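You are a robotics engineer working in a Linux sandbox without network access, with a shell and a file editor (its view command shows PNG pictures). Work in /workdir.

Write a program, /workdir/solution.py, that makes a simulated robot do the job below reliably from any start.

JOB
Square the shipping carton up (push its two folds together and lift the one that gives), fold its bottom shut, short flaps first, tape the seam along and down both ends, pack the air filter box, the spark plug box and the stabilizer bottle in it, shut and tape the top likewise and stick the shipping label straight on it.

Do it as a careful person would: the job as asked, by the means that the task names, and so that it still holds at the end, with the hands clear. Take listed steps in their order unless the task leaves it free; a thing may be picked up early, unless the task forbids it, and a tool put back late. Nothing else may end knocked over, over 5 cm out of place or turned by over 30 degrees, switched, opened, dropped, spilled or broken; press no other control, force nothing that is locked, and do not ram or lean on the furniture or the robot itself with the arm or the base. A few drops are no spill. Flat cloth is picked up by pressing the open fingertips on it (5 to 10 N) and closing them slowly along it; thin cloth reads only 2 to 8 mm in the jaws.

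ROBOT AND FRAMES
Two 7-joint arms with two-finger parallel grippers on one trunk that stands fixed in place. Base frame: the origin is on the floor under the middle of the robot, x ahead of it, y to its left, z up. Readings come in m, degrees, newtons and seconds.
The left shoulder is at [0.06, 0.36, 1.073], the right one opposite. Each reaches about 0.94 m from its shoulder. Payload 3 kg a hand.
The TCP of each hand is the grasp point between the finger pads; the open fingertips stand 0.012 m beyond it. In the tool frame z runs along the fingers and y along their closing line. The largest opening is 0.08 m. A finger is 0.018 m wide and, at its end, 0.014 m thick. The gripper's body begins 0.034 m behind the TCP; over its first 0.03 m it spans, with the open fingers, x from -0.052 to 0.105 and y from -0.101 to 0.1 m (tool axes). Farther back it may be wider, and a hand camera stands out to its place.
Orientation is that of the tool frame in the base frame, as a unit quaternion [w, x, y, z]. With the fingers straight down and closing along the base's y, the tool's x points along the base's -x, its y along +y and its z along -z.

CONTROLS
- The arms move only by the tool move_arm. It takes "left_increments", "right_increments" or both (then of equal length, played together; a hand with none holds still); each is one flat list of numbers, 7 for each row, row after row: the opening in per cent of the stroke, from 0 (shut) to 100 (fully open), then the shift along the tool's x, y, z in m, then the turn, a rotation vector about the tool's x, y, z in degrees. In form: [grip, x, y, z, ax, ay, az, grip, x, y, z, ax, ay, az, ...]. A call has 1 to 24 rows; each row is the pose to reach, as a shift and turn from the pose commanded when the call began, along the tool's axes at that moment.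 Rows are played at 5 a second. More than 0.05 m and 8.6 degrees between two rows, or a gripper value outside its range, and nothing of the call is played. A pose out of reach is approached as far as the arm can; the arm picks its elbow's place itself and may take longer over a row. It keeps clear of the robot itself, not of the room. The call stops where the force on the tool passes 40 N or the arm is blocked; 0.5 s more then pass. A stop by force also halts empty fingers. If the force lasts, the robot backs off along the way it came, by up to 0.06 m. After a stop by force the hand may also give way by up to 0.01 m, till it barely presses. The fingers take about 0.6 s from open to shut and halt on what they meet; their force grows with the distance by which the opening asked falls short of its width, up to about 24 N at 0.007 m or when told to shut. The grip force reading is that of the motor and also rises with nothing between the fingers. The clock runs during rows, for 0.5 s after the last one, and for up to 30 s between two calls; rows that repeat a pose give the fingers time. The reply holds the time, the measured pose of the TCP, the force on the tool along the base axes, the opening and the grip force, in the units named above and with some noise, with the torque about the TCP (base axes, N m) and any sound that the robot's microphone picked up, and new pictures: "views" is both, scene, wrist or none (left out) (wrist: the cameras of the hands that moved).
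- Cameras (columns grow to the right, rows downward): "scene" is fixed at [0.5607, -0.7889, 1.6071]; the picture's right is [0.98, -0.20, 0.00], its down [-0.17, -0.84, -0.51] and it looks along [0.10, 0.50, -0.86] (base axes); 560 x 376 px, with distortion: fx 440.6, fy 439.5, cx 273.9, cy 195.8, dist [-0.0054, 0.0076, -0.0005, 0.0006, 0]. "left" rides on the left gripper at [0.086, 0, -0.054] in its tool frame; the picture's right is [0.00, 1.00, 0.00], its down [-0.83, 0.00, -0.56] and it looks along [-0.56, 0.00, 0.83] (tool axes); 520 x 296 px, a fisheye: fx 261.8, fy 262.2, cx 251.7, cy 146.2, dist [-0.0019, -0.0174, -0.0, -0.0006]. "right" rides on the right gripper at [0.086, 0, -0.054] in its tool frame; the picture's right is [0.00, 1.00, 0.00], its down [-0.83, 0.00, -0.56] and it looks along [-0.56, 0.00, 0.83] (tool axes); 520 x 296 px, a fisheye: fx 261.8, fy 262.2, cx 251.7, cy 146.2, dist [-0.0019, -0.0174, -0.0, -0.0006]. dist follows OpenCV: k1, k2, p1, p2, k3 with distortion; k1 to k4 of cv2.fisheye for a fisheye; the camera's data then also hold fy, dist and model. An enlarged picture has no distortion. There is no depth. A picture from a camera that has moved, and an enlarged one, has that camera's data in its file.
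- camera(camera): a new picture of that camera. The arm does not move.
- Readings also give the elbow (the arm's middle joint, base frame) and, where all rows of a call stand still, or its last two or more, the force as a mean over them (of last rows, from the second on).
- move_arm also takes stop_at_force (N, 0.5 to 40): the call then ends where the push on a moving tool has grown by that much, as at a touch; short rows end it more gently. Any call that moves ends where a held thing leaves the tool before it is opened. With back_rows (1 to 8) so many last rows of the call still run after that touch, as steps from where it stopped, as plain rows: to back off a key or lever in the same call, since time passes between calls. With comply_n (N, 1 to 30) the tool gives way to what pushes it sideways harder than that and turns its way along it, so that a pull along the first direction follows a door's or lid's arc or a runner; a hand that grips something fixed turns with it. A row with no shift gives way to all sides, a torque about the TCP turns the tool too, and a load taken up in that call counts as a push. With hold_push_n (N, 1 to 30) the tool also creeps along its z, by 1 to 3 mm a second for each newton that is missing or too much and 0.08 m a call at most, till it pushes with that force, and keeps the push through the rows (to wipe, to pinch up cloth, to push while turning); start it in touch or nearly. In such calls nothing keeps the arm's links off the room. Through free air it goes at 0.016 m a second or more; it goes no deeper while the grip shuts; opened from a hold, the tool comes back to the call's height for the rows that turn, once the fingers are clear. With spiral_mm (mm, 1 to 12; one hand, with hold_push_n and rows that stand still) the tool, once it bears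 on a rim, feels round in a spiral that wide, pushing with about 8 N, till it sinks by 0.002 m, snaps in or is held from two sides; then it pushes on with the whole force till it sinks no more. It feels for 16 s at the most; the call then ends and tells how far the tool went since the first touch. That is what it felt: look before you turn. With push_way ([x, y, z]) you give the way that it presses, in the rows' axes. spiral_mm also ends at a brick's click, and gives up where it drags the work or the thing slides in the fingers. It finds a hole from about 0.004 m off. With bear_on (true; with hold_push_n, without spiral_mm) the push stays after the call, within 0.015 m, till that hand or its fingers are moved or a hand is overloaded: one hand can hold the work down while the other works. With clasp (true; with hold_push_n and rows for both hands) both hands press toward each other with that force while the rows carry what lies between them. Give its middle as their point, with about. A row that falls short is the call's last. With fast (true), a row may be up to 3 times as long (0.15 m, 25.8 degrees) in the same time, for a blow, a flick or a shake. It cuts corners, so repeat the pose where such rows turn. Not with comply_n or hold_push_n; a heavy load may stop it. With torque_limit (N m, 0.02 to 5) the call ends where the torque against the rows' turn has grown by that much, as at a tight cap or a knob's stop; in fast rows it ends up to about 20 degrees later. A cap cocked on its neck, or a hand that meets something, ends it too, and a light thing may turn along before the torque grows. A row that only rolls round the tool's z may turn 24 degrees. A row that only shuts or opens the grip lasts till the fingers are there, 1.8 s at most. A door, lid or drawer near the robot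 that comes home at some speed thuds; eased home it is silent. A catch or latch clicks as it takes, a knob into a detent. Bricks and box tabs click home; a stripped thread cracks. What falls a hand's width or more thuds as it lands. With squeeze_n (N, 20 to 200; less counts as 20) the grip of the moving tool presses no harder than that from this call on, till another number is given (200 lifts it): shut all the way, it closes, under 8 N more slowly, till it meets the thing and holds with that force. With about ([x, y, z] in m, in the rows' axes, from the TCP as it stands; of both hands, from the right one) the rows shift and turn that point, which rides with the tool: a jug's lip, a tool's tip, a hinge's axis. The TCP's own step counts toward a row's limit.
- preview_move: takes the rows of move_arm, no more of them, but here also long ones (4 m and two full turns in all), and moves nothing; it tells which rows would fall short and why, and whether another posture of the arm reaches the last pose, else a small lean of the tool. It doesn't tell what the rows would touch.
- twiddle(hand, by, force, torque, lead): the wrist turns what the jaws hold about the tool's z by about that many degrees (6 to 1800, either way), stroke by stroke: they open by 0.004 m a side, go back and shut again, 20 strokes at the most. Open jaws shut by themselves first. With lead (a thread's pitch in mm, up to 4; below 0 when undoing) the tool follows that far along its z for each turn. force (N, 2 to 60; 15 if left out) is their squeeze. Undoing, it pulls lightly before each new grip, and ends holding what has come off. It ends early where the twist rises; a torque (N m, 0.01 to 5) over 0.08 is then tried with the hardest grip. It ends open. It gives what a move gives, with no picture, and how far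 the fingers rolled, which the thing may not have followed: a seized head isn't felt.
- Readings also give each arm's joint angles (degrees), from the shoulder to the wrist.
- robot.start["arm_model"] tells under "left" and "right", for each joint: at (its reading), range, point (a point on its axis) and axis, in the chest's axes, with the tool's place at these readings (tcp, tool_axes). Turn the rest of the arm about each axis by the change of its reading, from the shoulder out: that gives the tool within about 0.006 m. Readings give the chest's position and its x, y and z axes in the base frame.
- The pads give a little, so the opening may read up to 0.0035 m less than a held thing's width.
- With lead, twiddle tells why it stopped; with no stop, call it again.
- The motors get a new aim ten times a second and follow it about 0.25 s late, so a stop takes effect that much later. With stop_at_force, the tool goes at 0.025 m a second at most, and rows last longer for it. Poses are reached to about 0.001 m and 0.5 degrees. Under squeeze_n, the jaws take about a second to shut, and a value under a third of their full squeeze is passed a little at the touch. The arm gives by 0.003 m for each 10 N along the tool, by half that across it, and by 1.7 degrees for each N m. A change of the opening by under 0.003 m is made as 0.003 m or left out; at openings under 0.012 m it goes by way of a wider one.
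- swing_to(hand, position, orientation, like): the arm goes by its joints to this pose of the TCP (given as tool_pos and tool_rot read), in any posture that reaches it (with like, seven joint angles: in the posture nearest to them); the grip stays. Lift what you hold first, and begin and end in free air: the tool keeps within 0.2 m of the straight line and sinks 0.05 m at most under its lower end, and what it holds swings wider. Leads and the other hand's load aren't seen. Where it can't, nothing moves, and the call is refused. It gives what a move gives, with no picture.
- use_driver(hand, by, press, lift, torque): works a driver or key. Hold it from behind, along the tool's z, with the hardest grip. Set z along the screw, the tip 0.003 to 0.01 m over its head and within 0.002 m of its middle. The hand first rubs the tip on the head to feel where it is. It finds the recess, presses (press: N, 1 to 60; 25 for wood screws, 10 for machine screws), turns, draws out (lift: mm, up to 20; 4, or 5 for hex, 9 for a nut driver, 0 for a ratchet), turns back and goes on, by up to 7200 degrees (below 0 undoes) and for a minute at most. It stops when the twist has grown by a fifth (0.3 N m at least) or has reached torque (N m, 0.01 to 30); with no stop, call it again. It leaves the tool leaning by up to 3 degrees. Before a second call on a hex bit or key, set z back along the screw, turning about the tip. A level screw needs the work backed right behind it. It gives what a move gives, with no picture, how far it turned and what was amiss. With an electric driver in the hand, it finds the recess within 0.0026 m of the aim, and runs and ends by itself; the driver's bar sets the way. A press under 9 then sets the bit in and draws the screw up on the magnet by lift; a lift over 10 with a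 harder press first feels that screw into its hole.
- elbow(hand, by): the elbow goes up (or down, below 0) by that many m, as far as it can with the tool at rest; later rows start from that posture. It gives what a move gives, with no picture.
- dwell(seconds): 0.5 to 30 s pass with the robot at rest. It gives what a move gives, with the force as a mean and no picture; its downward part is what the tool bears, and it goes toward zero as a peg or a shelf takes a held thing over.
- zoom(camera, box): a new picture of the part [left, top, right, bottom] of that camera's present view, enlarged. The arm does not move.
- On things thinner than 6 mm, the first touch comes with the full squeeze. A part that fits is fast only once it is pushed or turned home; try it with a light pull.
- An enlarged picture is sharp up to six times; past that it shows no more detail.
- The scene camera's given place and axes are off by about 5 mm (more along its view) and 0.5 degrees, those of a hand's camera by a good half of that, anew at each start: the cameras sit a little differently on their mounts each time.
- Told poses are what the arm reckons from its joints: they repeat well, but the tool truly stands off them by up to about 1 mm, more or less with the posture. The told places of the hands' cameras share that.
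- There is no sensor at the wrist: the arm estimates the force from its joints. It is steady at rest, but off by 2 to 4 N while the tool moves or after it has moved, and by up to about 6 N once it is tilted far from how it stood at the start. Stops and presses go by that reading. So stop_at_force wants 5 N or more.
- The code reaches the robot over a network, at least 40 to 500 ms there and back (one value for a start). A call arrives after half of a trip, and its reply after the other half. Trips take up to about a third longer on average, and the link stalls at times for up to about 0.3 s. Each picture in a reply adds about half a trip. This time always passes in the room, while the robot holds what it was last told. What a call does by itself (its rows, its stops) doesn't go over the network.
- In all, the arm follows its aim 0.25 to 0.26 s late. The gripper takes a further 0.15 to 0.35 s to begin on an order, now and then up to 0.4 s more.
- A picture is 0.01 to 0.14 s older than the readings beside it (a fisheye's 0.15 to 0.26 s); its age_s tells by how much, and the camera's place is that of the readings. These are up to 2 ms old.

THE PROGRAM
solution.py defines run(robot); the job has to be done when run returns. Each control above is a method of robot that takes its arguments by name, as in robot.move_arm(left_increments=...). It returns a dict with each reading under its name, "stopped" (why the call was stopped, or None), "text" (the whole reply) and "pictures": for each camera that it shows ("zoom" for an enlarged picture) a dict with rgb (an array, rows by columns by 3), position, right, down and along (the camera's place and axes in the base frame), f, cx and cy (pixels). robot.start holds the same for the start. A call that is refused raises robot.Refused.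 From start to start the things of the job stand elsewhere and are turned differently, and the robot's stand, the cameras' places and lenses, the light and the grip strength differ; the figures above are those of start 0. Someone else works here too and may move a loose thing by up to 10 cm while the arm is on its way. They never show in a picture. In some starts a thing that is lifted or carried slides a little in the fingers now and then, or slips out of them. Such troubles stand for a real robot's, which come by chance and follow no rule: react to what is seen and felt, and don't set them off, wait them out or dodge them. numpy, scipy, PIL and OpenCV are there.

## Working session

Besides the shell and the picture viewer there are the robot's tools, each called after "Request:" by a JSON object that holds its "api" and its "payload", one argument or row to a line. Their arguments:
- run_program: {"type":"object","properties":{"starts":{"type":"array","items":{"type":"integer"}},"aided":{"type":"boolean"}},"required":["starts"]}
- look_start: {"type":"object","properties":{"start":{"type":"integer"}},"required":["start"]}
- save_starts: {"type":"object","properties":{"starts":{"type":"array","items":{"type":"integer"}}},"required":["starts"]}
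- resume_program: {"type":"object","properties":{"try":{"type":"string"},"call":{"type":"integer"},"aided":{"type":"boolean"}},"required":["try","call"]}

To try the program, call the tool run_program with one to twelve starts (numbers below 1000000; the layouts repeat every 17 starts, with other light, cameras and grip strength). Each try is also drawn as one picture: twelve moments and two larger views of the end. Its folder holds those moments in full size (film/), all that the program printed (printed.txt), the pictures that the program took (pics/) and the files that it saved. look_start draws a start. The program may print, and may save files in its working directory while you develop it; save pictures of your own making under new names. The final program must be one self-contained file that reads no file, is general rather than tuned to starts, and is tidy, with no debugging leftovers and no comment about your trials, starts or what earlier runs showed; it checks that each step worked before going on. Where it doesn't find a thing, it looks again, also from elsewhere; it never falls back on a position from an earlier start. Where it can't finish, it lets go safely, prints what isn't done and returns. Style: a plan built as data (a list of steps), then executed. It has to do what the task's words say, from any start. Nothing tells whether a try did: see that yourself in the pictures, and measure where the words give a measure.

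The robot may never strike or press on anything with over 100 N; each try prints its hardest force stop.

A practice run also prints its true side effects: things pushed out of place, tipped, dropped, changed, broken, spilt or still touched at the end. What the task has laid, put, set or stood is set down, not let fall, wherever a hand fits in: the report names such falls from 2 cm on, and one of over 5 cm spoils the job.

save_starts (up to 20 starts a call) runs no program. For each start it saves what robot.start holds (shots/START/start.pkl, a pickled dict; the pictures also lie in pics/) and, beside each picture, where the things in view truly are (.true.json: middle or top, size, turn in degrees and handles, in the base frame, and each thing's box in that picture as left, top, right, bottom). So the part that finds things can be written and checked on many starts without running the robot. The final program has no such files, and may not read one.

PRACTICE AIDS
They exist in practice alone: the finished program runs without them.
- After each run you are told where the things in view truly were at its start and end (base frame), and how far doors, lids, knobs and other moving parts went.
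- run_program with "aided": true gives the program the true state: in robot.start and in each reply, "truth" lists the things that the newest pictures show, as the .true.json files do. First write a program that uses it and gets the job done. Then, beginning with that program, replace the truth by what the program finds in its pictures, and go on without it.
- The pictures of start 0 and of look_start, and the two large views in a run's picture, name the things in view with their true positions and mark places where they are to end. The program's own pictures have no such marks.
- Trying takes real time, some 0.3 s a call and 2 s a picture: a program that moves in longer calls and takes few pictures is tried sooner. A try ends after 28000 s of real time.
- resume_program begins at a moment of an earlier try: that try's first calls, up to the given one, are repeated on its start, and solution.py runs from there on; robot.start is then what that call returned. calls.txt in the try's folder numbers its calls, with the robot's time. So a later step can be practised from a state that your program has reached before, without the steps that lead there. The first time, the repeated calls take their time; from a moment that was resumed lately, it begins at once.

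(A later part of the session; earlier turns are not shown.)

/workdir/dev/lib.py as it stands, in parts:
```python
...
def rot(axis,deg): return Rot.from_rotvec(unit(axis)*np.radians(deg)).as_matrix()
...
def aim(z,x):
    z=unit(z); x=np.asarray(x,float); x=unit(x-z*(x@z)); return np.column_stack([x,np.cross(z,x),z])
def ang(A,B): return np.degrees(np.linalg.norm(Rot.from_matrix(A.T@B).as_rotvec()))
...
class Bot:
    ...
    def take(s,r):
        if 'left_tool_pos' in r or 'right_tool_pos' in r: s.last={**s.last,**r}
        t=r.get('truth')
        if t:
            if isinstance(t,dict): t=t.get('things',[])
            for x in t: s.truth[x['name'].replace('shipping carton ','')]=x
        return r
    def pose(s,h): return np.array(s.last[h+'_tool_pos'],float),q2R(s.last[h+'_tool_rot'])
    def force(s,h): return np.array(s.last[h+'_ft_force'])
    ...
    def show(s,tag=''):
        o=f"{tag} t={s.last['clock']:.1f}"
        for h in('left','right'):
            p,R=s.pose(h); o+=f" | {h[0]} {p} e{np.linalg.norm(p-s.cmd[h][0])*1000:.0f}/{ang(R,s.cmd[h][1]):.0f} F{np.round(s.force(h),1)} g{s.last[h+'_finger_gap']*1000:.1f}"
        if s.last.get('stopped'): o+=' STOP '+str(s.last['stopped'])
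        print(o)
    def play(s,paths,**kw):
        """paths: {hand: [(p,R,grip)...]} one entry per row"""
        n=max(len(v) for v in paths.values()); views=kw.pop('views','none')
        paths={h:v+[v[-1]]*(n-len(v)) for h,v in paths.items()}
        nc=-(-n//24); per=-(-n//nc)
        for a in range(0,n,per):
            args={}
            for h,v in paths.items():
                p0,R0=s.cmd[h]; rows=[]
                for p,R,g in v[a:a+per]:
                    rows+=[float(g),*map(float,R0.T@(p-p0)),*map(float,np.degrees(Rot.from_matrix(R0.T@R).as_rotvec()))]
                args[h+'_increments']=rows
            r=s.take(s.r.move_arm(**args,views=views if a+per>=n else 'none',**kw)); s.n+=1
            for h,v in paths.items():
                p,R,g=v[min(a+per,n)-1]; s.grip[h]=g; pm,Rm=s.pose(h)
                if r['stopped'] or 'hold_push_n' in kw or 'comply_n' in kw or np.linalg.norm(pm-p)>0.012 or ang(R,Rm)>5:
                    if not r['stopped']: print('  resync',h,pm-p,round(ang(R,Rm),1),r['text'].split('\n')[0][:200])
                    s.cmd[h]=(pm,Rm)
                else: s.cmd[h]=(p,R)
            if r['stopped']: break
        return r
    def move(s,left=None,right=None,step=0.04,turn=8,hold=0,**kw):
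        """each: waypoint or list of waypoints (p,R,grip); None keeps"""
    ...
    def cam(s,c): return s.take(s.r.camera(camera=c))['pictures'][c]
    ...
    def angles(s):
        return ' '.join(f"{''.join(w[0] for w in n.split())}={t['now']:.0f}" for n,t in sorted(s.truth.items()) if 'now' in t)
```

View /workdir/v/a.png

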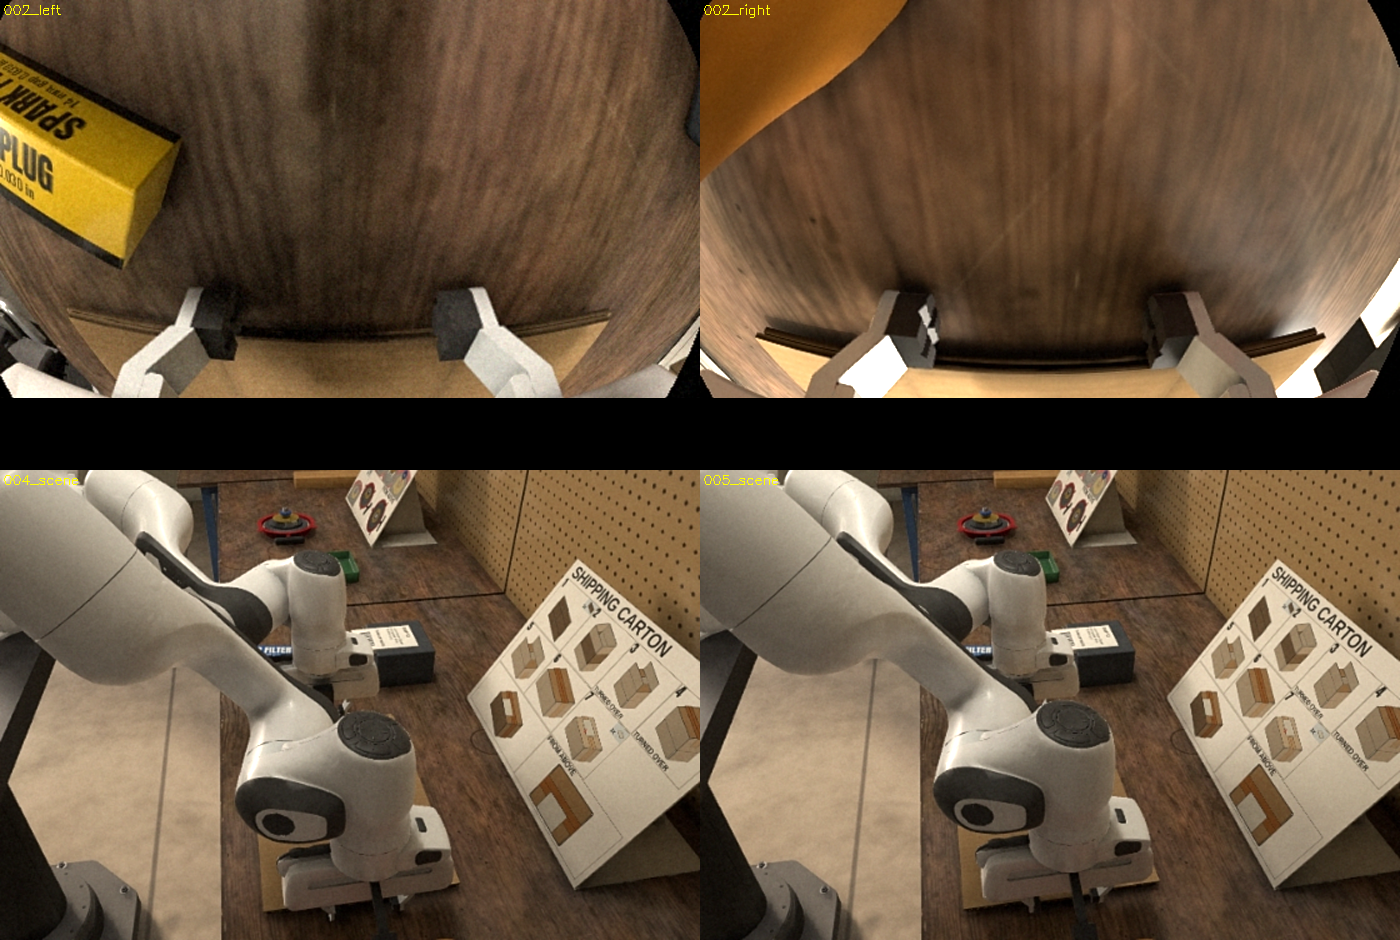

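```bash
cd /workdir; cat > solution.py <<'E'
import sys,time; sys.path.insert(0,'/workdir/dev')
from lib import *
def run(robot):
    b=Bot(robot); RL=aim(-Z,Y); RR=aim(-Z,-Y); x=0.71
    def rep(t): b.show(t); print('   ',b.angles(),b.truth['shipping carton']['centre'],b.truth['shipping carton']['tilt'])
    b.move(left=([x,-0.110,0.7535],RL),right=([x,-0.505,0.7535],RR),step=0.003,hold=2)
    for y in(-0.500,-0.497,-0.494):
        b.move(right=([x,y,0.7535],RR),step=0.003,hold=2,views='wrist'); rep(y)
    def at(a,d=0.0): a=np.radians(a); return ([x,-0.34-0.15*np.cos(a)-0.004+d,0.742+0.15*np.sin(a)+0.0063],RR)
    for A in ([2,3,4],[5,6,7,8],[10,12,14,16,18,20],[24,28,32,36,40]):
        b.move(right=[at(a) for a in A],hold=2,views='wrist'); rep(A[-1])
    p=b.cmd['right'][0]
    b.move(right=([p[0],p[1]-0.08,p[2]+0.02],RR),step=0.01,hold=5,views='both'); rep('free')
E
```

```text
(no output)
```

Request:
{"api": "resume_program", "payload": {
  "try": "004_start16",
  "call": 2,
  "aided": true
}}

```text
start 16: the program ran to its end; ended at 23 s after 9 calls; force stops 0; side effects: none; picture: runs/005_start16/film.png
truly, at the start (base frame, m): shipping carton middle [0.71, -0.23, 0.742], turned -90.0 degrees; air filter box middle [0.631, 0.077, 0.756], turned -9.0 degrees; shipping carton inside top [0.665, -0.23, 0.818], turned -90.0 degrees; spark plug box middle [0.626, -0.032, 0.753], turned -31.0 degrees; stabilizer bottle middle [0.76, 0.157, 0.779], turned -172.0 degrees; shipping label middle [0.85, 0.025, 0.815], turned -90.0 degrees; shipping carton back bottom flap middle [0.621, -0.38, 0.751], turned to 0.0 degrees (shut 90.0, open 0.0); shipping carton right bottom flap middle [0.625, -0.415, 0.744], turned to -0.0 degrees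 (shut 90.0, open 0.0); shipping carton front bottom flap middle [0.621, -0.23, 0.742], turned to 0.0 degrees (shut 90.0, open 0.0); shipping carton left bottom flap middle [0.625, -0.195, 0.748], turned to 0.0 degrees (shut 90.0, open 0.0); shipping carton back wall middle [0.71, -0.38, 0.751], turned to 178.0 degrees (shut 90.0, open 0.0); shipping carton right wall middle [0.71, -0.415, 0.744], turned to 2.0 degrees (shut 90.0, open 0.0); pawl block middle [0.69, 0.515, 0.748], turned -90.0 degrees; label feeder middle [0.876, 0.025, 0.777], turned -90.0 degrees; shipping carton left wall middle [0.71, -0.195, 0.748], turned to 2.0 degrees (shut 90.0, open 0.0); scrap tray middle [0.83, 0.485, 0.755], turned -90.0 degrees
truly, at the end (base frame, m): shipping carton middle [0.71, -0.227, 0.742], turned -90.0 degrees; air filter box middle [0.631, 0.077, 0.756], turned -9.0 degrees; spark plug box middle [0.626, -0.032, 0.753], turned -31.0 degrees; shipping label middle [0.85, 0.025, 0.815], turned -90.0 degrees; shipping carton left wall middle [0.71, -0.192, 0.748], turned to 2.0 degrees (shut 90.0, open 0.0); shipping carton left bottom flap middle [0.625, -0.192, 0.748], turned to 0.2 degrees (shut 90.0, open 0.0); shipping carton left top flap middle [0.795, -0.192, 0.748], turned to 0.2 degrees (shut 90.0, open 0.0); shipping carton front bottom flap middle [0.621, -0.227, 0.742], turned to -0.0 degrees (shut 90.0, open 0.0); red tape gun middle [0.739, -0.651, 0.769], turned 10.0 degrees; shipping carton front top flap middle [0.799, -0.227, 0.742], turned to -0.0 degrees (shut 90.0, open 0.0); shipping carton right wall middle [0.71, -0.412, 0.744], turned to 2.0 degrees (shut 90.0, open 0.0); shipping carton right top flap middle [0.795, -0.412, 0.744],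 turned to -0.0 degrees (shut 90.0, open 0.0); shipping carton right bottom flap middle [0.625, -0.412, 0.744], turned to -0.0 degrees (shut 90.0, open 0.0); shipping carton back wall middle [0.71, -0.377, 0.751], turned to 178.0 degrees (shut 90.0, open 0.0); shipping carton back top flap middle [0.799, -0.377, 0.751], turned to 0.4 degrees (shut 90.0, open 0.0); shipping carton back bottom flap middle [0.621, -0.377, 0.751], turned to 0.4 degrees (shut 90.0, open 0.0)
truly, parts that move: shipping carton back bottom flap turns from 90 (shut) to 0 (open) degrees: 0 at the start, 0 to 0.4 on the way, 0.4 at the end; shipping carton right bottom flap turns from 90 (shut) to 0 (open) degrees: -0 at the start, -0 to -0 on the way, -0 at the end; shipping carton front bottom flap turns from 90 (shut) to 0 (open) degrees: 0 at the start, 0 to 0 on the way, -0 at the end; shipping carton left bottom flap turns from 90 (shut) to 0 (open) degrees: 0 at the start, 0 to 0.2 on the way, 0.2 at the end; shipping carton back wall turns from 90 (shut) to 0 (open) degrees: 178 at the start, 178 to 178 on the way, 178 at the end; shipping carton right wall turns from 90 (shut) to 0 (open) degrees: 2 at the start, 2 to 2 on the way, 2 at the end; shipping carton left wall turns from 90 (shut) to 0 (open) degrees: 2 at the start, 2 to 2 on the way, 2 at the end; shipping carton left top flap turns from 90 (shut) to 0 (open) degrees: 0 at the start, 0 to 0.2 on the way, 0.2 at the end
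-0.5 t=8.2 | l [ 0.7093 -0.1064  0.7534] e4/0 F[ 0.1 -1.1 -0.3] g64.0 | r [ 0.7099 -0.4997  0.7529] e1/0 F[-0.6 -0.6  1. ] g64.0
    bbf=0 btf=0 bw=178 fbf=0 ftf=0 lbf=0 ltf=0 lw=2 rbf=-0 rtf=-0 rw=2 [0.71, -0.23, 0.742] 0
-0.497 t=9.5 | l [ 0.7094 -0.1063  0.7534] e4/0 F[ 0.1 -1.2 -0.2] g64.0 | r [ 0.7094 -0.497   0.7526] e1/0 F[-0.4 -0.7 -0.4] g64.0
    bbf=0 btf=0 bw=178 fbf=0 ftf=0 lbf=0 ltf=0 lw=2 rbf=-0 rtf=-0 rw=2 [0.711, -0.228, 0.742] 0
-0.494 t=10.9 | l [ 0.7093 -0.1062  0.7533] e4/0 F[ 0.3 -0.5 -0.1] g64.0 | r [ 0.7099 -0.4941  0.7527] e1/0 F[-0.7 -1.5 -0.5] g64.0
    bbf=0 btf=0 bw=178 fbf=0 ftf=0 lbf=0 ltf=0 lw=2 rbf=-0 rtf=-0 rw=2 [0.71, -0.225, 0.742] 0
4 t=12.7 | l [ 0.7095 -0.106   0.7533] e4/0 F[ 0.4  1.  -0.4] g64.0 | r [ 0.71   -0.4939  0.7585] e0/0 F[-0.1 -2.4  0.6] g64.0
    bbf=0 btf=0 bw=178 fbf=0 ftf=0 lbf=0 ltf=0 lw=2 rbf=-0 rtf=-0 rw=2 [0.71, -0.225, 0.743] 1
8 t=14.6 | l [ 0.7095 -0.1059  0.7533] e4/0 F[ 0.   1.5 -0.5] g64.2 | r [ 0.7097 -0.4933  0.7685] e1/0 F[-1.  -2.9  1. ] g64.0
    bbf=0 btf=0 bw=178 fbf=0 ftf=0 lbf=0 ltf=0 lw=2 rbf=-0 rtf=-0 rw=2 [0.71, -0.225, 0.746] 2
20 t=17.0 | l [ 0.7103 -0.1043  0.7533] e6/0 F[-0.3  5.4  0.2] g64.2 | r [ 0.7094 -0.4891  0.7991] e4/0 F[-1.2 -8.   1.9] g64.0
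    bbf=0 btf=0 bw=178 fbf=0 ftf=0 lbf=0 ltf=0 lw=2 rbf=-0 rtf=-0 rw=2 [0.711, -0.223, 0.755] 7
  resync right [ 0.0001 -0.0145  0.005 ] 0.9 clock: 19.2
40 t=19.2 | l [ 0.7129 -0.0985  0.7532] e12/1 F[-3.2 20.6  2.4] g64.2 | r [ 0.7101 -0.4734  0.8497] e0/0 F[  0.7 -26.9   7.6] g64.0
    bbf=0 btf=0 bw=178 fbf=0 ftf=0 lbf=0 ltf=0 lw=2 rbf=-0 rtf=-0 rw=2 [0.713, -0.215, 0.77] 15
  resync right [ 0.0005  0.0142 -0.0069] 0.9 clock: 22.7
free t=22.7 | l [ 0.7092 -0.1063  0.7535] e4/0 F[ 0.1 -0.6  1.5] g64.0 | r [ 0.7106 -0.5392  0.8628] e0/0 F[-1.3 -1.7  2.3] g64.0
    bbf=0 btf=0 bw=178 fbf=-0 ftf=-0 lbf=0 ltf=0 lw=2 rbf=-0 rtf=-0 rw=2 [0.71, -0.227, 0.742] 0
```

```bash
cd /workdir; python3 - <<'E'
import re
s=open('dev/lib.py').read()
s=s.replace("or np.linalg.norm(pm-p)>0.012 or ang(R,Rm)>5:","or np.linalg.norm(pm-p)>0.03 or ang(R,Rm)>8:")
s+='''    def rep(s,t=''):
        s.show(str(t)); c=s.truth.get('shipping carton')
        if c: print('   ',s.angles(),c['centre'],c['yaw'],c['tilt'])
'''
open('dev/lib.py','w').write(s)
E
cat > solution.py <<'E'
import sys,time; sys.path.insert(0,'/workdir/dev')
from lib import *
def run(robot):
    b=Bot(robot); RL=rot(X,-25)@aim(-Z,-Y); RR=aim(-Z,-Y); x=0.71
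    b.move(left=([x,-0.09,0.88],RL,80),right=([x,-0.515,0.88],RR,80))
    b.move(left=([x,-0.10,0.7555],RL),right=([x,-0.505,0.7535],RR),step=0.02)
    b.move(left=([x,-0.108,0.7555],RL),right=([x,-0.498,0.7535],RR),step=0.003,hold=2,views='wrist'); b.rep()
    for y in(-0.494,-0.490,-0.486,-0.482):
        b.move(right=([x,y,0.7535],RR),step=0.002,hold=2,views='wrist'); b.rep(y)
    for z in(0.757,0.761,0.766):
        b.move(right=([x,-0.482,z],RR),step=0.002,hold=2,views='wrist'); b.rep(z)
E
```

```text
(no output)
```

Request:
{"api": "run_program", "payload": {
  "starts": [16],
  "aided": true
}}

```text
start 16: the program ran to its end; ended at 18 s after 10 calls; force stops 0; side effects: pk carton right is still touched; pk carton back is still touched; pk carton left is still touched; picture: runs/006_start16/film.png
truly, at the start (base frame, m): shipping carton middle [0.71, -0.23, 0.742], turned -90.0 degrees; air filter box middle [0.631, 0.077, 0.756], turned -9.0 degrees; shipping carton inside top [0.665, -0.23, 0.818], turned -90.0 degrees; spark plug box middle [0.626, -0.032, 0.753], turned -31.0 degrees; stabilizer bottle middle [0.76, 0.157, 0.779], turned -172.0 degrees; shipping label middle [0.85, 0.025, 0.815], turned -90.0 degrees; shipping carton back bottom flap middle [0.621, -0.38, 0.751], turned to 0.0 degrees (shut 90.0, open 0.0); shipping carton right bottom flap middle [0.625, -0.415, 0.744], turned to -0.0 degrees (shut 90.0, open 0.0); shipping carton front bottom flap middle [0.621, -0.23, 0.742], turned to 0.0 degrees (shut 90.0, open 0.0); shipping carton left bottom flap middle [0.625, -0.195, 0.748], turned to 0.0 degrees (shut 90.0, open 0.0); shipping carton back wall middle [0.71, -0.38, 0.751], turned to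 178.0 degrees (shut 90.0, open 0.0); shipping carton right wall middle [0.71, -0.415, 0.744], turned to 2.0 degrees (shut 90.0, open 0.0); pawl block middle [0.69, 0.515, 0.748], turned -90.0 degrees; label feeder middle [0.876, 0.025, 0.777], turned -90.0 degrees; shipping carton left wall middle [0.71, -0.195, 0.748], turned to 2.0 degrees (shut 90.0, open 0.0); scrap tray middle [0.83, 0.485, 0.755], turned -90.0 degrees
truly, at the end (base frame, m): spark plug box middle [0.626, -0.032, 0.753], turned -31.0 degrees; shipping label middle [0.85, 0.025, 0.815], turned -90.0 degrees; shipping carton left wall middle [0.712, -0.184, 0.75], turned to 2.0 degrees (shut 90.0, open 0.0); shipping carton right wall middle [0.711, -0.404, 0.751], turned to 2.0 degrees (shut 90.0, open 0.0); shipping carton left bottom flap middle [0.627, -0.183, 0.75], turned to 0.0 degrees (shut 90.0, open 0.0); shipping carton left top flap middle [0.797, -0.184, 0.75], turned to 0.0 degrees (shut 90.0, open 0.0); shipping carton back wall middle [0.711, -0.369, 0.757], turned to 178.0 degrees (shut 90.0, open 0.0); shipping carton right bottom flap middle [0.626, -0.403, 0.751], turned to -0.0 degrees (shut 90.0, open 0.0); shipping carton right top flap middle [0.796, -0.404, 0.751], turned to -0.0 degrees (shut 90.0, open 0.0); shipping carton front bottom flap middle [0.623, -0.218, 0.744], turned to 0.0 degrees (shut 90.0, open 0.0); shipping carton front top flap middle [0.801, -0.219, 0.744], turned to 0.0 degrees (shut 90.0, open 0.0); shipping carton back bottom flap middle [0.622, -0.368, 0.757], turned to 0.0 degrees (shut 90.0, open 0.0); shipping carton back top flap middle [0.8, -0.369, 0.757], turned to 0.0 degrees (shut 90.0, open 0.0); red tape gun middle [0.739, -0.651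, 0.769], turned 10.0 degrees; label feeder middle [0.876, 0.025, 0.777], turned -90.0 degrees; carton leaflet middle [1.079, -0.305, 0.873], turned -90.0 degrees
truly, parts that move: shipping carton back bottom flap turns from 90 (shut) to 0 (open) degrees: 0 at the start, 0 to 0 on the way, 0 at the end; shipping carton right bottom flap turns from 90 (shut) to 0 (open) degrees: -0 at the start, -0 to -0 on the way, -0 at the end; shipping carton front bottom flap turns from 90 (shut) to 0 (open) degrees: 0 at the start, 0 to 0 on the way, 0 at the end; shipping carton left bottom flap turns from 90 (shut) to 0 (open) degrees: 0 at the start, 0 to 0 on the way, 0 at the end; shipping carton back wall turns from 90 (shut) to 0 (open) degrees: 178 at the start, 178 to 178 on the way, 178 at the end; shipping carton right wall turns from 90 (shut) to 0 (open) degrees: 2 at the start, 2 to 2 on the way, 2 at the end; shipping carton left wall turns from 90 (shut) to 0 (open) degrees: 2 at the start, 2 to 2 on the way, 2 at the end; shipping carton left top flap turns from 90 (shut) to 0 (open) degrees: 0 at the start, 0 to 0 on the way, 0 at the end
 t=6.9 | l [ 0.7098 -0.1075  0.7553] e1/0 F[ 0.  -0.9  0.3] g64.0 | r [ 0.7096 -0.4983  0.7539] e1/0 F[-0.9 -0.2  2.3] g64.0
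    bbf=0 btf=0 bw=178 fbf=0 ftf=0 lbf=0 ltf=0 lw=2 rbf=-0 rtf=-0 rw=2 [0.71, -0.23, 0.742] -90.0 0
-0.494 t=8.6 | l [ 0.7103 -0.1071  0.7559] e1/0 F[ 0.8 -0.8  1.4] g64.0 | r [ 0.7102 -0.4951  0.7538] e1/0 F[-1.2 -3.5  1.9] g64.0
    bbf=0 btf=0 bw=178 fbf=0 ftf=0 lbf=0 ltf=0 lw=2 rbf=-0 rtf=-0 rw=2 [0.71, -0.23, 0.742] -90.0 0
-0.49 t=10.1 | l [ 0.7103 -0.1064  0.7565] e2/0 F[0.  1.5 2.2] g64.0 | r [ 0.71   -0.4931  0.7542] e3/0 F[-1.  -6.8  2.4] g64.0
    bbf=0 btf=0 bw=178 fbf=0 ftf=0 lbf=0 ltf=0 lw=2 rbf=-0 rtf=-0 rw=2 [0.71, -0.23, 0.742] -90.0 0
-0.486 t=11.7 | l [ 0.7109 -0.1056  0.7572] e3/0 F[-0.4  4.2  3.3] g64.0 | r [ 0.7096 -0.4904  0.7542] e4/0 F[ 0.1 -9.3  2.6] g64.0
    bbf=0 btf=0 bw=178 fbf=0 ftf=0 lbf=0 ltf=0 lw=2 rbf=-0 rtf=-0 rw=2 [0.71, -0.23, 0.742] -90.0 0
-0.482 t=13.3 | l [ 0.7113 -0.1043  0.7577] e4/0 F[0.6 7.  4.8] g64.2 | r [ 0.7096 -0.4881  0.7539] e6/0 F[  0.4 -12.6   1.3] g64.0
    bbf=0 btf=0 bw=178 fbf=0 ftf=0 lbf=0 ltf=0 lw=2 rbf=-0 rtf=-0 rw=2 [0.71, -0.23, 0.742] -90.0 0
0.757 t=14.9 | l [ 0.7114 -0.1042  0.7578] e5/0 F[0.3 7.3 5.1] g64.0 | r [ 0.7088 -0.4878  0.7574] e6/0 F[  0.2 -10.6   1.6] g64.0
    bbf=0 btf=0 bw=178 fbf=0 ftf=0 lbf=0 ltf=0 lw=2 rbf=-0 rtf=-0 rw=2 [0.71, -0.23, 0.742] -90.0 0
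0.761 t=16.5 | l [ 0.7114 -0.1041  0.7578] e5/0 F[0.2 7.7 5. ] g64.0 | r [ 0.7098 -0.4874  0.7613] e5/0 F[ -1.2 -11.7  -0.1] g64.0
    bbf=0 btf=0 bw=178 fbf=0 ftf=0 lbf=0 ltf=0 lw=2 rbf=-0 rtf=-0 rw=2 [0.71, -0.23, 0.742] -90.0 0
0.766 t=18.2 | l [ 0.7115 -0.1041  0.7579] e5/0 F[0.6 7.5 5.1] g64.0 | r [ 0.7099 -0.4872  0.7661] e5/0 F[  0.3 -11.3   0.5] g64.0
    bbf=0 btf=0 bw=178 fbf=0 ftf=0 lbf=0 ltf=0 lw=2 rbf=-0 rtf=-0 rw=2 [0.71, -0.23, 0.742] -90.0 0
```

```bash
cd /workdir; python3 - <<'E'
s=open('dev/lib.py').read()
s=s.replace("            for x in t: s.truth[x['name'].replace('shipping carton ','')]=x","            s.fresh={x['name'].replace('shipping carton ',''):x for x in t}; s.truth.update(s.fresh)")
s=s.replace("sorted(s.truth.items()) if 'now' in t","sorted(s.fresh.items()) if 'now' in t").replace("s.n=0","s.n=0; s.fresh={}")
s=s.replace("c=s.truth.get('shipping carton')\n        if c: print('   ',s.angles(),c['centre'],c['yaw'],c['tilt'])","c=s.fresh.get('shipping carton'); w=s.fresh.get('back wall')\n        print('   ',s.angles(),*([c['centre'],c['yaw'],c['tilt']] if c else []),*(['bw',w['centre']] if w else []))")
open('dev/lib.py','w').write(s)
E
cat > solution.py <<'E'
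import sys,time; sys.path.insert(0,'/workdir/dev')
from lib import *
def run(robot):
    b=Bot(robot); RL=rot(X,-25)@aim(-Z,-Y); RR=aim(-Z,-Y); x=0.71
    b.cmd={'left':(np.array([x,-0.108,0.7555]),RL),'right':(np.array([x,-0.498,0.7535]),RR)}
    for k in range(1,8):
        b.move(left=([x,-0.110-0.003*k,0.7555-0.0012*k],RL),right=([x,-0.490+0.003*k,0.7535],RR),step=0.002,hold=2,views='scene'); b.rep(k)
        if b.last['stopped']: break
E
```

```text
(no output)
```

Request:
{"api": "resume_program", "payload": {
  "try": "006_start16",
  "call": 3,
  "aided": true
}}

```text
start 16: the program ran to its end; ended at 17 s after 6 calls; force stops 1, the hardest at 43 N; side effects: pk carton left is still touched; picture: runs/007_start16/film.png
truly, at the start (base frame, m): shipping carton middle [0.71, -0.23, 0.742], turned -90.0 degrees; air filter box middle [0.631, 0.077, 0.756], turned -9.0 degrees; shipping carton inside top [0.665, -0.23, 0.818], turned -90.0 degrees; spark plug box middle [0.626, -0.032, 0.753], turned -31.0 degrees; stabilizer bottle middle [0.76, 0.157, 0.779], turned -172.0 degrees; shipping label middle [0.85, 0.025, 0.815], turned -90.0 degrees; shipping carton back bottom flap middle [0.621, -0.38, 0.751], turned to 0.0 degrees (shut 90.0, open 0.0); shipping carton right bottom flap middle [0.625, -0.415, 0.744], turned to -0.0 degrees (shut 90.0, open 0.0); shipping carton front bottom flap middle [0.621, -0.23, 0.742], turned to 0.0 degrees (shut 90.0, open 0.0); shipping carton left bottom flap middle [0.625, -0.195, 0.748], turned to 0.0 degrees (shut 90.0, open 0.0); shipping carton back wall middle [0.71, -0.38, 0.751], turned to 178.0 degrees (shut 90.0, open 0.0); shipping carton right wall middle [0.71,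 -0.415, 0.744], turned to 2.0 degrees (shut 90.0, open 0.0); pawl block middle [0.69, 0.515, 0.748], turned -90.0 degrees; label feeder middle [0.876, 0.025, 0.777], turned -90.0 degrees; shipping carton left wall middle [0.71, -0.195, 0.748], turned to 2.0 degrees (shut 90.0, open 0.0); scrap tray middle [0.83, 0.485, 0.755], turned -90.0 degrees
truly, at the end (base frame, m): air filter box middle [0.631, 0.077, 0.756], turned -9.0 degrees; spark plug box middle [0.626, -0.032, 0.753], turned -31.0 degrees; shipping label middle [0.85, 0.025, 0.815], turned -90.0 degrees; shipping carton left wall middle [0.714, -0.188, 0.748], turned to 2.0 degrees (shut 90.0, open 0.0); shipping carton right wall middle [0.711, -0.409, 0.744], turned to 2.0 degrees (shut 90.0, open 0.0); shipping carton left top flap middle [0.799, -0.19, 0.748], turned to 0.0 degrees (shut 90.0, open 0.0); shipping carton left bottom flap middle [0.629, -0.187, 0.748], turned to 0.0 degrees (shut 90.0, open 0.0); shipping carton right bottom flap middle [0.626, -0.407, 0.744], turned to -0.0 degrees (shut 90.0, open 0.0); shipping carton back wall middle [0.711, -0.373, 0.751], turned to 178.0 degrees (shut 90.0, open 0.0); shipping carton right top flap middle [0.795, -0.41, 0.744], turned to -0.0 degrees (shut 90.0, open 0.0); shipping carton front top flap middle [0.802, -0.225, 0.742], turned to 0.0 degrees (shut 90.0, open 0.0); shipping carton front bottom flap middle [0.625, -0.222, 0.742], turned to 0.0 degrees (shut 90.0, open 0.0); shipping carton back bottom flap middle [0.622, -0.372, 0.751], turned to 0.0 degrees (shut 90.0, open 0.0); shipping carton back top flap middle [0.8, -0.375, 0.751], turned to 0.0 degrees (shut 90.0, open 0.0); red tape gun middle [0.739, -0.651, 0.769],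 turned 10.0 degrees; label feeder middle [0.876, 0.025, 0.777], turned -90.0 degrees
truly, parts that move: shipping carton back bottom flap turns from 90 (shut) to 0 (open) degrees: 0 at the start, 0 to 0 on the way, 0 at the end; shipping carton right bottom flap turns from 90 (shut) to 0 (open) degrees: -0 at the start, -0 to -0 on the way, -0 at the end; shipping carton front bottom flap turns from 90 (shut) to 0 (open) degrees: 0 at the start, 0 to 0 on the way, 0 at the end; shipping carton left bottom flap turns from 90 (shut) to 0 (open) degrees: 0 at the start, 0 to 0 on the way, 0 at the end; shipping carton back wall turns from 90 (shut) to 0 (open) degrees: 178 at the start, 178 to 178 on the way, 178 at the end; shipping carton right wall turns from 90 (shut) to 0 (open) degrees: 2 at the start, 2 to 2 on the way, 2 at the end; shipping carton left wall turns from 90 (shut) to 0 (open) degrees: 2 at the start, 2 to 2 on the way, 2 at the end; shipping carton left top flap turns from 90 (shut) to 0 (open) degrees: 0 at the start, 0 to 0 on the way, 0 at the end
1 t=9.4 | l [ 0.7116 -0.1083  0.757 ] e6/0 F[-1.1  9.5  4.3] g64.2 | r [ 0.7089 -0.4937  0.7541] e7/0 F[  0.8 -13.1   4.2] g64.0
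    bbf=0 btf=0 bw=178 fbf=0 ftf=0 lbf=0 ltf=0 lw=2 rbf=-0 rtf=-0 rw=2 bw [0.71, -0.375, 0.751]
2 t=11.0 | l [ 0.7129 -0.1089  0.7571] e9/0 F[-3.4 15.3  6.7] g64.2 | r [ 0.7087 -0.4936  0.7541] e10/1 F[ -0.1 -17.    1.7] g64.0
    bbf=0 btf=0 bw=178 fbf=0 ftf=0 lbf=0 ltf=0 lw=2 rbf=-0 rtf=-0 rw=2 bw [0.71, -0.375, 0.751]
3 t=12.5 | l [ 0.7142 -0.1098  0.7577] e12/0 F[-4.8 19.5  8.6] g64.2 | r [ 0.7088 -0.4936  0.7542] e13/1 F[  1.  -22.8   1.1] g64.0
    bbf=0 btf=0 bw=178 fbf=0 ftf=0 lbf=0 ltf=0 lw=2 rbf=-0 rtf=-0 rw=2 bw [0.711, -0.375, 0.751]
4 t=14.1 | l [ 0.7149 -0.1106  0.7576] e14/1 F[-7.2 25.5 12.2] g64.2 | r [ 0.7085 -0.4935  0.7542] e16/1 F[  1.1 -27.7   0.9] g64.0
    bbf=0 btf=0 bw=178 fbf=0 ftf=0 lbf=0 ltf=0 lw=2 rbf=-0 rtf=-0 rw=2 bw [0.71, -0.375, 0.751]
5 t=15.6 | l [ 0.7158 -0.1116  0.7582] e17/1 F[-5.6 28.6 14.4] g64.2 | r [ 0.7084 -0.4935  0.7544] e19/1 F[  1.1 -32.8   0.8] g64.0
    bbf=0 btf=0 bw=178 fbf=0 ftf=0 lbf=0 ltf=0 lw=2 rbf=-0 rtf=-0 rw=2 bw [0.711, -0.375, 0.751]
6 t=17.0 | l [ 0.7166 -0.1118  0.7593] e0/0 F[-1.5  2.6  4.1] g64.0 | r [ 0.7084 -0.4926  0.7542] e0/0 F[-0.3  0.   0.7] g64.0 STOP stopped in row 3 (left hand): the force on the tool passed its limit at 43 N (the readings are from after the stop); the commanded pose is now the measured one
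    bbf=0 btf=0 bw=178 fbf=0 ftf=0 lbf=0 ltf=0 lw=2 rbf=-0 rtf=-0 rw=2 bw [0.711, -0.373, 0.751]
```

```bash
cd /workdir; cat > solution.py <<'E'
import sys,time; sys.path.insert(0,'/workdir/dev')
from lib import *
def run(robot):
    b=Bot(robot); b.cam('right'); c=b.truth['shipping carton']
    a=rot(Z,c['yaw'])@X; n=np.cross(Z,a); C=np.array(c['centre']); C[2]=0.74; A=C-0.11*a; F=C+0.26*a
    RR=lambda l: rot(n,-l*np.sign(np.cross(n,-Z)@a))@aim(-Z,-a)
    RL=lambda l: rot(n,l*np.sign(np.cross(n,-Z)@a))@aim(-Z,a)
    b.move(left=(A-0.02*a+0.15*Z,RL(0),60),right=(F+0.03*a+0.15*Z,RR(0),60))
    for l in(0,10,20,30,40):
        b.move(left=(A-0.02*a+0.025*Z,RL(l)),right=(F+0.03*a+0.025*Z,RR(l)),step=0.02,hold=2); f0={h:b.force(h)[2] for h in b.cmd}
        o=[]
        for z in(0.009,0.006):
            b.move(left=(A-0.02*a+z*Z,),right=(F+0.03*a+z*Z,),step=0.005,hold=3)
            o+=[(h,round(b.pose(h)[0][2]-0.74,4),round(b.force(h)[2]-f0[h],1)) for h in b.cmd]
        print(l,[(h,float(u),float(v)) for h,u,v in sorted(o)],b.pose('left')[1][:,2],b.pose('right')[1][:,2])
        b.move(left=(A-0.02*a+0.025*Z,),right=(F+0.03*a+0.025*Z,))
E
```

```text
(no output)
```

Request:
{"api": "run_program", "payload": {
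  "starts": [14],
  "aided": true
}}

```text
start 14: the program ran to its end; ended at 32 s after 22 calls; force stops 0; side effects: pk gun is still touched; picture: runs/008_start14/film.png
truly, at the start (base frame, m): shipping carton middle [0.665, -0.193, 0.742], turned -93.0 degrees; air filter box middle [0.626, 0.103, 0.756], turned 55.0 degrees; shipping carton inside top [0.62, -0.191, 0.818], turned -93.0 degrees; spark plug box middle [0.751, 0.049, 0.753], turned 20.0 degrees; stabilizer bottle middle [0.834, 0.151, 0.779], turned 73.0 degrees; shipping label middle [0.865, 0.033, 0.815], turned -108.0 degrees; shipping carton back bottom flap middle [0.568, -0.338, 0.751], turned to 0.0 degrees (shut 90.0, open 0.0); shipping carton front bottom flap middle [0.576, -0.189, 0.742], turned to 0.0 degrees (shut 90.0, open 0.0); shipping carton left bottom flap middle [0.581, -0.154, 0.748], turned to 0.0 degrees (shut 90.0, open 0.0); shipping carton back wall middle [0.657, -0.343, 0.751], turned to 178.0 degrees (shut 90.0, open 0.0); shipping carton right bottom flap middle [0.571, -0.374, 0.744], turned to -0.0 degrees (shut 90.0, open 0.0); shipping carton left wall middle [0.666, -0.158, 0.748], turned to 2.0 degrees (shut 90.0, open 0.0); shipping carton right wall middle [0.655, -0.378, 0.744], turned to 2.0 degrees (shut 90.0, open 0.0); shipping carton back top flap middle [0.746, -0.347, 0.751], turned to 0.0 degrees (shut 90.0, open 0.0); shipping carton front top flap middle [0.753, -0.198, 0.742], turned to 0.0 degrees (shut 90.0, open 0.0); shipping carton left top flap middle [0.751, -0.162, 0.748], turned to 0.0 degrees (shut 90.0, open 0.0)
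truly, at the end (base frame, m): shipping carton middle [0.665, -0.193, 0.742], turned -93.0 degrees; air filter box middle [0.626, 0.103, 0.756], turned 55.0 degrees; shipping carton inside top [0.62, -0.191, 0.818], turned -93.0 degrees; spark plug box middle [0.751, 0.049, 0.753], turned 20.0 degrees; stabilizer bottle middle [0.834, 0.151, 0.779], turned 73.0 degrees; shipping label middle [0.865, 0.033, 0.815], turned -108.0 degrees; shipping carton left wall middle [0.666, -0.158, 0.748], turned to 2.0 degrees (shut 90.0, open 0.0); shipping carton left top flap middle [0.751, -0.162, 0.748], turned to 0.0 degrees (shut 90.0, open 0.0); shipping carton left bottom flap middle [0.581, -0.154, 0.748], turned to 0.0 degrees (shut 90.0, open 0.0); shipping carton right top flap middle [0.74, -0.382, 0.744], turned to -0.0 degrees (shut 90.0, open 0.0); shipping carton right bottom flap middle [0.571, -0.374, 0.744], turned to -0.0 degrees (shut 90.0, open 0.0); shipping carton back wall middle [0.657, -0.343, 0.751], turned to 178.0 degrees (shut 90.0, open 0.0); shipping carton front top flap middle [0.753, -0.198, 0.742], turned to 0.0 degrees (shut 90.0, open 0.0); shipping carton front bottom flap middle [0.576, -0.189, 0.742], turned to 0.0 degrees (shut 90.0, open 0.0); shipping carton back top flap middle [0.746, -0.347, 0.751], turned to 0.0 degrees (shut 90.0, open 0.0); shipping carton back bottom flap middle [0.568, -0.338, 0.751], turned to 0.0 degrees (shut 90.0, open 0.0)
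truly, parts that move: shipping carton back bottom flap turns from 90 (shut) to 0 (open) degrees: 0 at the start, 0 to 0 on the way, 0 at the end; shipping carton front bottom flap turns from 90 (shut) to 0 (open) degrees: 0 at the start, 0 to 0 on the way, 0 at the end; shipping carton left bottom flap turns from 90 (shut) to 0 (open) degrees: 0 at the start, 0 to 0 on the way, 0 at the end; shipping carton back wall turns from 90 (shut) to 0 (open) degrees: 178 at the start, 178 to 178 on the way, 178 at the end; shipping carton right bottom flap turns from 90 (shut) to 0 (open) degrees: -0 at the start, -0 to -0 on the way, -0 at the end; shipping carton left wall turns from 90 (shut) to 0 (open) degrees: 2 at the start, 2 to 2 on the way, 2 at the end; shipping carton right wall turns from 90 (shut) to 0 (open) degrees: 2 at the start, 2 to 2 on the way, 2 at the end; shipping carton back top flap turns from 90 (shut) to 0 (open) degrees: 0 at the start, 0 to 0 on the way, 0 at the end
0 [('left', 0.0123, 5.0), ('left', 0.0123, 9.5), ('right', 0.0126, 8.5), ('right', 0.0126, 15.1)] [-0.0001 -0.0028 -1.    ] [ 0.  0. -1.]
10 [('left', 0.0138, 9.2), ('left', 0.0138, 14.2), ('right', 0.0142, 11.4), ('right', 0.0142, 18.0)] [-0.0084 -0.1732 -0.9849] [ 0.0114  0.1703 -0.9853]
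20 [('left', 0.0146, 16.3), ('left', 0.0147, 11.0), ('right', 0.0152, 13.1), ('right', 0.0152, 18.5)] [-0.0172 -0.3423 -0.9394] [ 0.0232  0.3328 -0.9427]
30 [('left', 0.0152, 9.2), ('left', 0.0152, 14.5), ('right', 0.0171, 16.6), ('right', 0.0171, 23.1)] [-0.0265 -0.502  -0.8645] [ 0.07    0.4754 -0.877 ]
40 [('left', 0.0152, 10.2), ('left', 0.0152, 16.3), ('right', 0.0186, 21.9), ('right', 0.0199, 18.1)] [-0.0343 -0.646  -0.7626] [ 0.0964  0.6112 -0.7856]
```

```bash
cd /workdir; cat > solution.py <<'E'
import sys,time; sys.path.insert(0,'/workdir/dev')
from lib import *
def run(robot):
    b=Bot(robot); b.cam('right'); c=b.truth['shipping carton']
    a=rot(Z,c['yaw'])@X; n=np.cross(Z,a); C=np.array(c['centre']); C[2]=0.74; A=C-0.11*a; F=C+0.26*a
    RR=lambda l: rot(n,-l*np.sign(np.cross(n,-Z)@a))@aim(-Z,-a)
    RL=lambda l: rot(n,l*np.sign(np.cross(n,-Z)@a))@aim(-Z,a)
    E=np.array([0.009,0,0.0123])
    def at(p,R): return (p-R@E,R,60)
    L=RL(8); R=RR(12)
    b.move(left=at(A-0.01*a+0.15*Z,L),right=at(F+0.01*a+0.15*Z,R))
    hl,hr=0.0030,0.0088
    b.move(left=at(A-0.006*a+hl*Z,L),right=at(F+0.006*a+hr*Z,R),step=0.02,hold=2); b.show()
    for k in range(0,6):
        b.move(left=at(A+0.003*k*a+hl*Z,L),right=at(F-0.003*k*a+hr*Z,R),step=0.002,hold=2,views='scene' if k%2 else 'none'); b.show(k); print(b.angles())
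    for z in(0.003,0.006,0.01,0.02,0.03):
        b.move(right=at(F-0.003*k*a+(hr+z)*Z,R),step=0.003,hold=2,views='scene'); b.rep(z)
E
```

```text
(no output)
```

Request:
{"api": "run_program", "payload": {
  "starts": [14],
  "aided": true
}}

```text
start 14: the program ran to its end; ended at 22 s after 14 calls; force stops 0; side effects: pk carton is still touched; pk carton right is still touched; pk carton back is still touched; pk carton left is still touched; picture: runs/009_start14/film.png
truly, at the start (base frame, m): shipping carton middle [0.665, -0.193, 0.742], turned -93.0 degrees; air filter box middle [0.626, 0.103, 0.756], turned 55.0 degrees; shipping carton inside top [0.62, -0.191, 0.818], turned -93.0 degrees; spark plug box middle [0.751, 0.049, 0.753], turned 20.0 degrees; stabilizer bottle middle [0.834, 0.151, 0.779], turned 73.0 degrees; shipping label middle [0.865, 0.033, 0.815], turned -108.0 degrees; shipping carton back bottom flap middle [0.568, -0.338, 0.751], turned to 0.0 degrees (shut 90.0, open 0.0); shipping carton front bottom flap middle [0.576, -0.189, 0.742], turned to 0.0 degrees (shut 90.0, open 0.0); shipping carton left bottom flap middle [0.581, -0.154, 0.748], turned to 0.0 degrees (shut 90.0, open 0.0); shipping carton back wall middle [0.657, -0.343, 0.751], turned to 178.0 degrees (shut 90.0, open 0.0); shipping carton right bottom flap middle [0.571, -0.374, 0.744], turned to -0.0 degrees (shut 90.0, open 0.0); shipping carton left wall middle [0.666, -0.158, 0.748], turned to 2.0 degrees (shut 90.0, open 0.0); shipping carton right wall middle [0.655, -0.378, 0.744], turned to 2.0 degrees (shut 90.0, open 0.0); shipping carton back top flap middle [0.746, -0.347, 0.751], turned to 0.0 degrees (shut 90.0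, open 0.0); shipping carton front top flap middle [0.753, -0.198, 0.742], turned to 0.0 degrees (shut 90.0, open 0.0); shipping carton left top flap middle [0.751, -0.162, 0.748], turned to 0.0 degrees (shut 90.0, open 0.0)
truly, at the end (base frame, m): shipping carton middle [0.666, -0.195, 0.742], turned -93.0 degrees; air filter box middle [0.626, 0.103, 0.756], turned 55.0 degrees; shipping carton inside top [0.621, -0.192, 0.818], turned -93.0 degrees; spark plug box middle [0.751, 0.049, 0.753], turned 20.0 degrees; stabilizer bottle middle [0.834, 0.151, 0.779], turned 73.0 degrees; shipping label middle [0.865, 0.033, 0.815], turned -108.0 degrees; shipping carton left wall middle [0.668, -0.157, 0.765], turned to 14.8 degrees (shut 90.0, open 0.0); shipping carton left top flap middle [0.753, -0.161, 0.765], turned to 0.0 degrees (shut 90.0, open 0.0); shipping carton left bottom flap middle [0.583, -0.152, 0.765], turned to 0.0 degrees (shut 90.0, open 0.0); shipping carton back wall middle [0.658, -0.34, 0.784], turned to 165.2 degrees (shut 90.0, open 0.0); shipping carton right bottom flap middle [0.571, -0.373, 0.761], turned to -0.0 degrees (shut 90.0, open 0.0); shipping carton front top flap middle [0.754, -0.2, 0.742], turned to 0.0 degrees (shut 90.0, open 0.0); shipping carton back top flap middle [0.747, -0.344, 0.784], turned to 0.0 degrees (shut 90.0, open 0.0); shipping carton back bottom flap middle [0.569, -0.335, 0.784], turned to 0.0 degrees (shut 90.0, open 0.0); shipping carton front bottom flap middle [0.577, -0.19, 0.742], turned to 0.0 degrees (shut 90.0, open 0.0); red tape gun middle [0.797, -0.508, 0.769], turned 1.0 degrees
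truly, parts that move: shipping carton back bottom flap turns from 90 (shut) to 0 (open) degrees: 0 at the start, 0 to 0 on the way, 0 at the end; shipping carton front bottom flap turns from 90 (shut) to 0 (open) degrees: 0 at the start, 0 to 0 on the way, 0 at the end; shipping carton left bottom flap turns from 90 (shut) to 0 (open) degrees: 0 at the start, 0 to 0 on the way, 0 at the end; shipping carton back wall turns from 90 (shut) to 0 (open) degrees: 178 at the start, 165.2 to 178 on the way, 165.2 at the end; shipping carton right bottom flap turns from 90 (shut) to 0 (open) degrees: -0 at the start, -0 to -0 on the way, -0 at the end; shipping carton left wall turns from 90 (shut) to 0 (open) degrees: 2 at the start, 2 to 14.8 on the way, 14.8 at the end; shipping carton right wall turns from 90 (shut) to 0 (open) degrees: 2 at the start, 2 to 2 on the way, 2 at the end; shipping carton back top flap turns from 90 (shut) to 0 (open) degrees: 0 at the start, 0 to 0 on the way, 0 at the end
 t=5.6 | l [ 0.6714 -0.0665  0.7537] e0/0 F[ 1.8  1.2 -0.3] g48.0 | r [ 0.6507 -0.4694  0.7587] e1/0 F[ 1.   0.2 -0.4] g48.0
0 t=7.2 | l [ 0.6719 -0.072   0.7536] e1/0 F[ 1.3  0.7 -0.6] g48.0 | r [ 0.6515 -0.4639  0.7591] e1/0 F[ 0.5  0.1 -0.6] g48.0
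bbf=0 btf=0 bw=178 ftf=0 lbf=0 ltf=0 lw=2 rbf=-0 rtf=-0 rw=2
1 t=8.6 | l [ 0.6723 -0.0728  0.7536] e3/0 F[1.  6.5 0. ] g48.0 | r [ 0.6514 -0.4633  0.7594] e2/0 F[-0.2 -4.3 -0.3] g48.0
bbf=0 btf=0 bw=178 fbf=0 ftf=0 lbf=0 ltf=0 lw=2 rbf=-0
2 t=9.9 | l [ 0.6732 -0.0725  0.7534] e6/1 F[ 1.  11.7  0.9] g48.0 | r [ 0.6515 -0.4628  0.7598] e5/0 F[-0.7 -9.5  0.2] g48.0
bbf=0 btf=0 bw=178 fbf=0 ftf=0 lbf=0 ltf=0 lw=2 rbf=-0
3 t=11.3 | l [ 0.6741 -0.0731  0.7536] e9/1 F[ 0.5 15.9  0.8] g48.0 | r [ 0.6516 -0.4629  0.7606] e8/1 F[ -0.8 -13.6  -0.1] g48.0
bbf=0 btf=0 bw=178 fbf=0 ftf=0 lbf=0 ltf=0 lw=2 rbf=-0
4 t=12.7 | l [ 0.6747 -0.0733  0.7535] e12/1 F[ 0.4 22.2  1.6] g48.1 | r [ 0.6514 -0.4629  0.7607] e11/1 F[ -1.1 -19.6  -0.6] g48.0
bbf=0 btf=0 bw=177 fbf=0 ftf=0 lbf=0 ltf=0 lw=3 rbf=-0
5 t=14.1 | l [ 0.6751 -0.0735  0.7535] e15/1 F[ 1.6 27.3  1.5] g48.1 | r [ 0.6516 -0.4629  0.7607] e14/1 F[ -1.4 -24.6  -0.3] g48.0
bbf=0 btf=0 bw=177 fbf=0 ftf=0 lbf=0 ltf=0 lw=3 rbf=-0
0.003 t=15.3 | l [ 0.6752 -0.0735  0.7535] e15/1 F[ 1.7 27.2  1.4] g48.1 | r [ 0.6518 -0.4627  0.7645] e14/1 F[ -1.1 -24.8   0.7] g48.0
    bbf=0 btf=0 bw=176 fbf=0 ftf=0 lbf=0 ltf=0 lw=4 rbf=-0 [0.666, -0.193, 0.742] -93.0 0 bw [0.658, -0.342, 0.756]
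0.006 t=16.4 | l [ 0.6752 -0.0736  0.7535] e15/1 F[ 1.6 27.2  1.6] g48.1 | r [ 0.6521 -0.4626  0.7678] e14/1 F[ -0.5 -23.4   1. ] g48.0
    bbf=0 btf=0 bw=175 fbf=0 ftf=0 lbf=0 ltf=0 lw=5 rbf=-0 [0.666, -0.193, 0.742] -93.0 0 bw [0.658, -0.342, 0.759]
0.01 t=17.9 | l [ 0.6751 -0.0737  0.7535] e15/1 F[ 2.  26.6  1.5] g48.1 | r [ 0.6519 -0.4625  0.7715] e14/1 F[ -0.1 -22.9   1.4] g48.0
    bbf=0 btf=0 bw=173 fbf=0 ftf=0 lbf=0 ltf=0 lw=7 rbf=-0 [0.666, -0.193, 0.742] -93.0 0 bw [0.658, -0.342, 0.763]
0.02 t=19.6 | l [ 0.6748 -0.0743  0.7534] e14/1 F[ 1.8 25.4  1.5] g48.1 | r [ 0.6513 -0.4615  0.7817] e13/1 F[  0.4 -20.8   2.2] g48.0
    bbf=0 btf=0 bw=169 fbf=0 ftf=0 lbf=0 ltf=0 lw=11 rbf=-0 [0.666, -0.194, 0.742] -93.0 0 bw [0.658, -0.341, 0.773]
0.03 t=21.4 | l [ 0.6748 -0.0753  0.7534] e13/1 F[ 0.9 24.   1.2] g48.1 | r [ 0.652  -0.4599  0.7924] e11/1 F[ -0.4 -20.1   3.7] g48.0
    bbf=0 btf=0 bw=165 fbf=0 ftf=0 lbf=0 ltf=0 lw=15 rbf=-0 [0.666, -0.195, 0.742] -93.0 0 bw [0.658, -0.34, 0.784]
```

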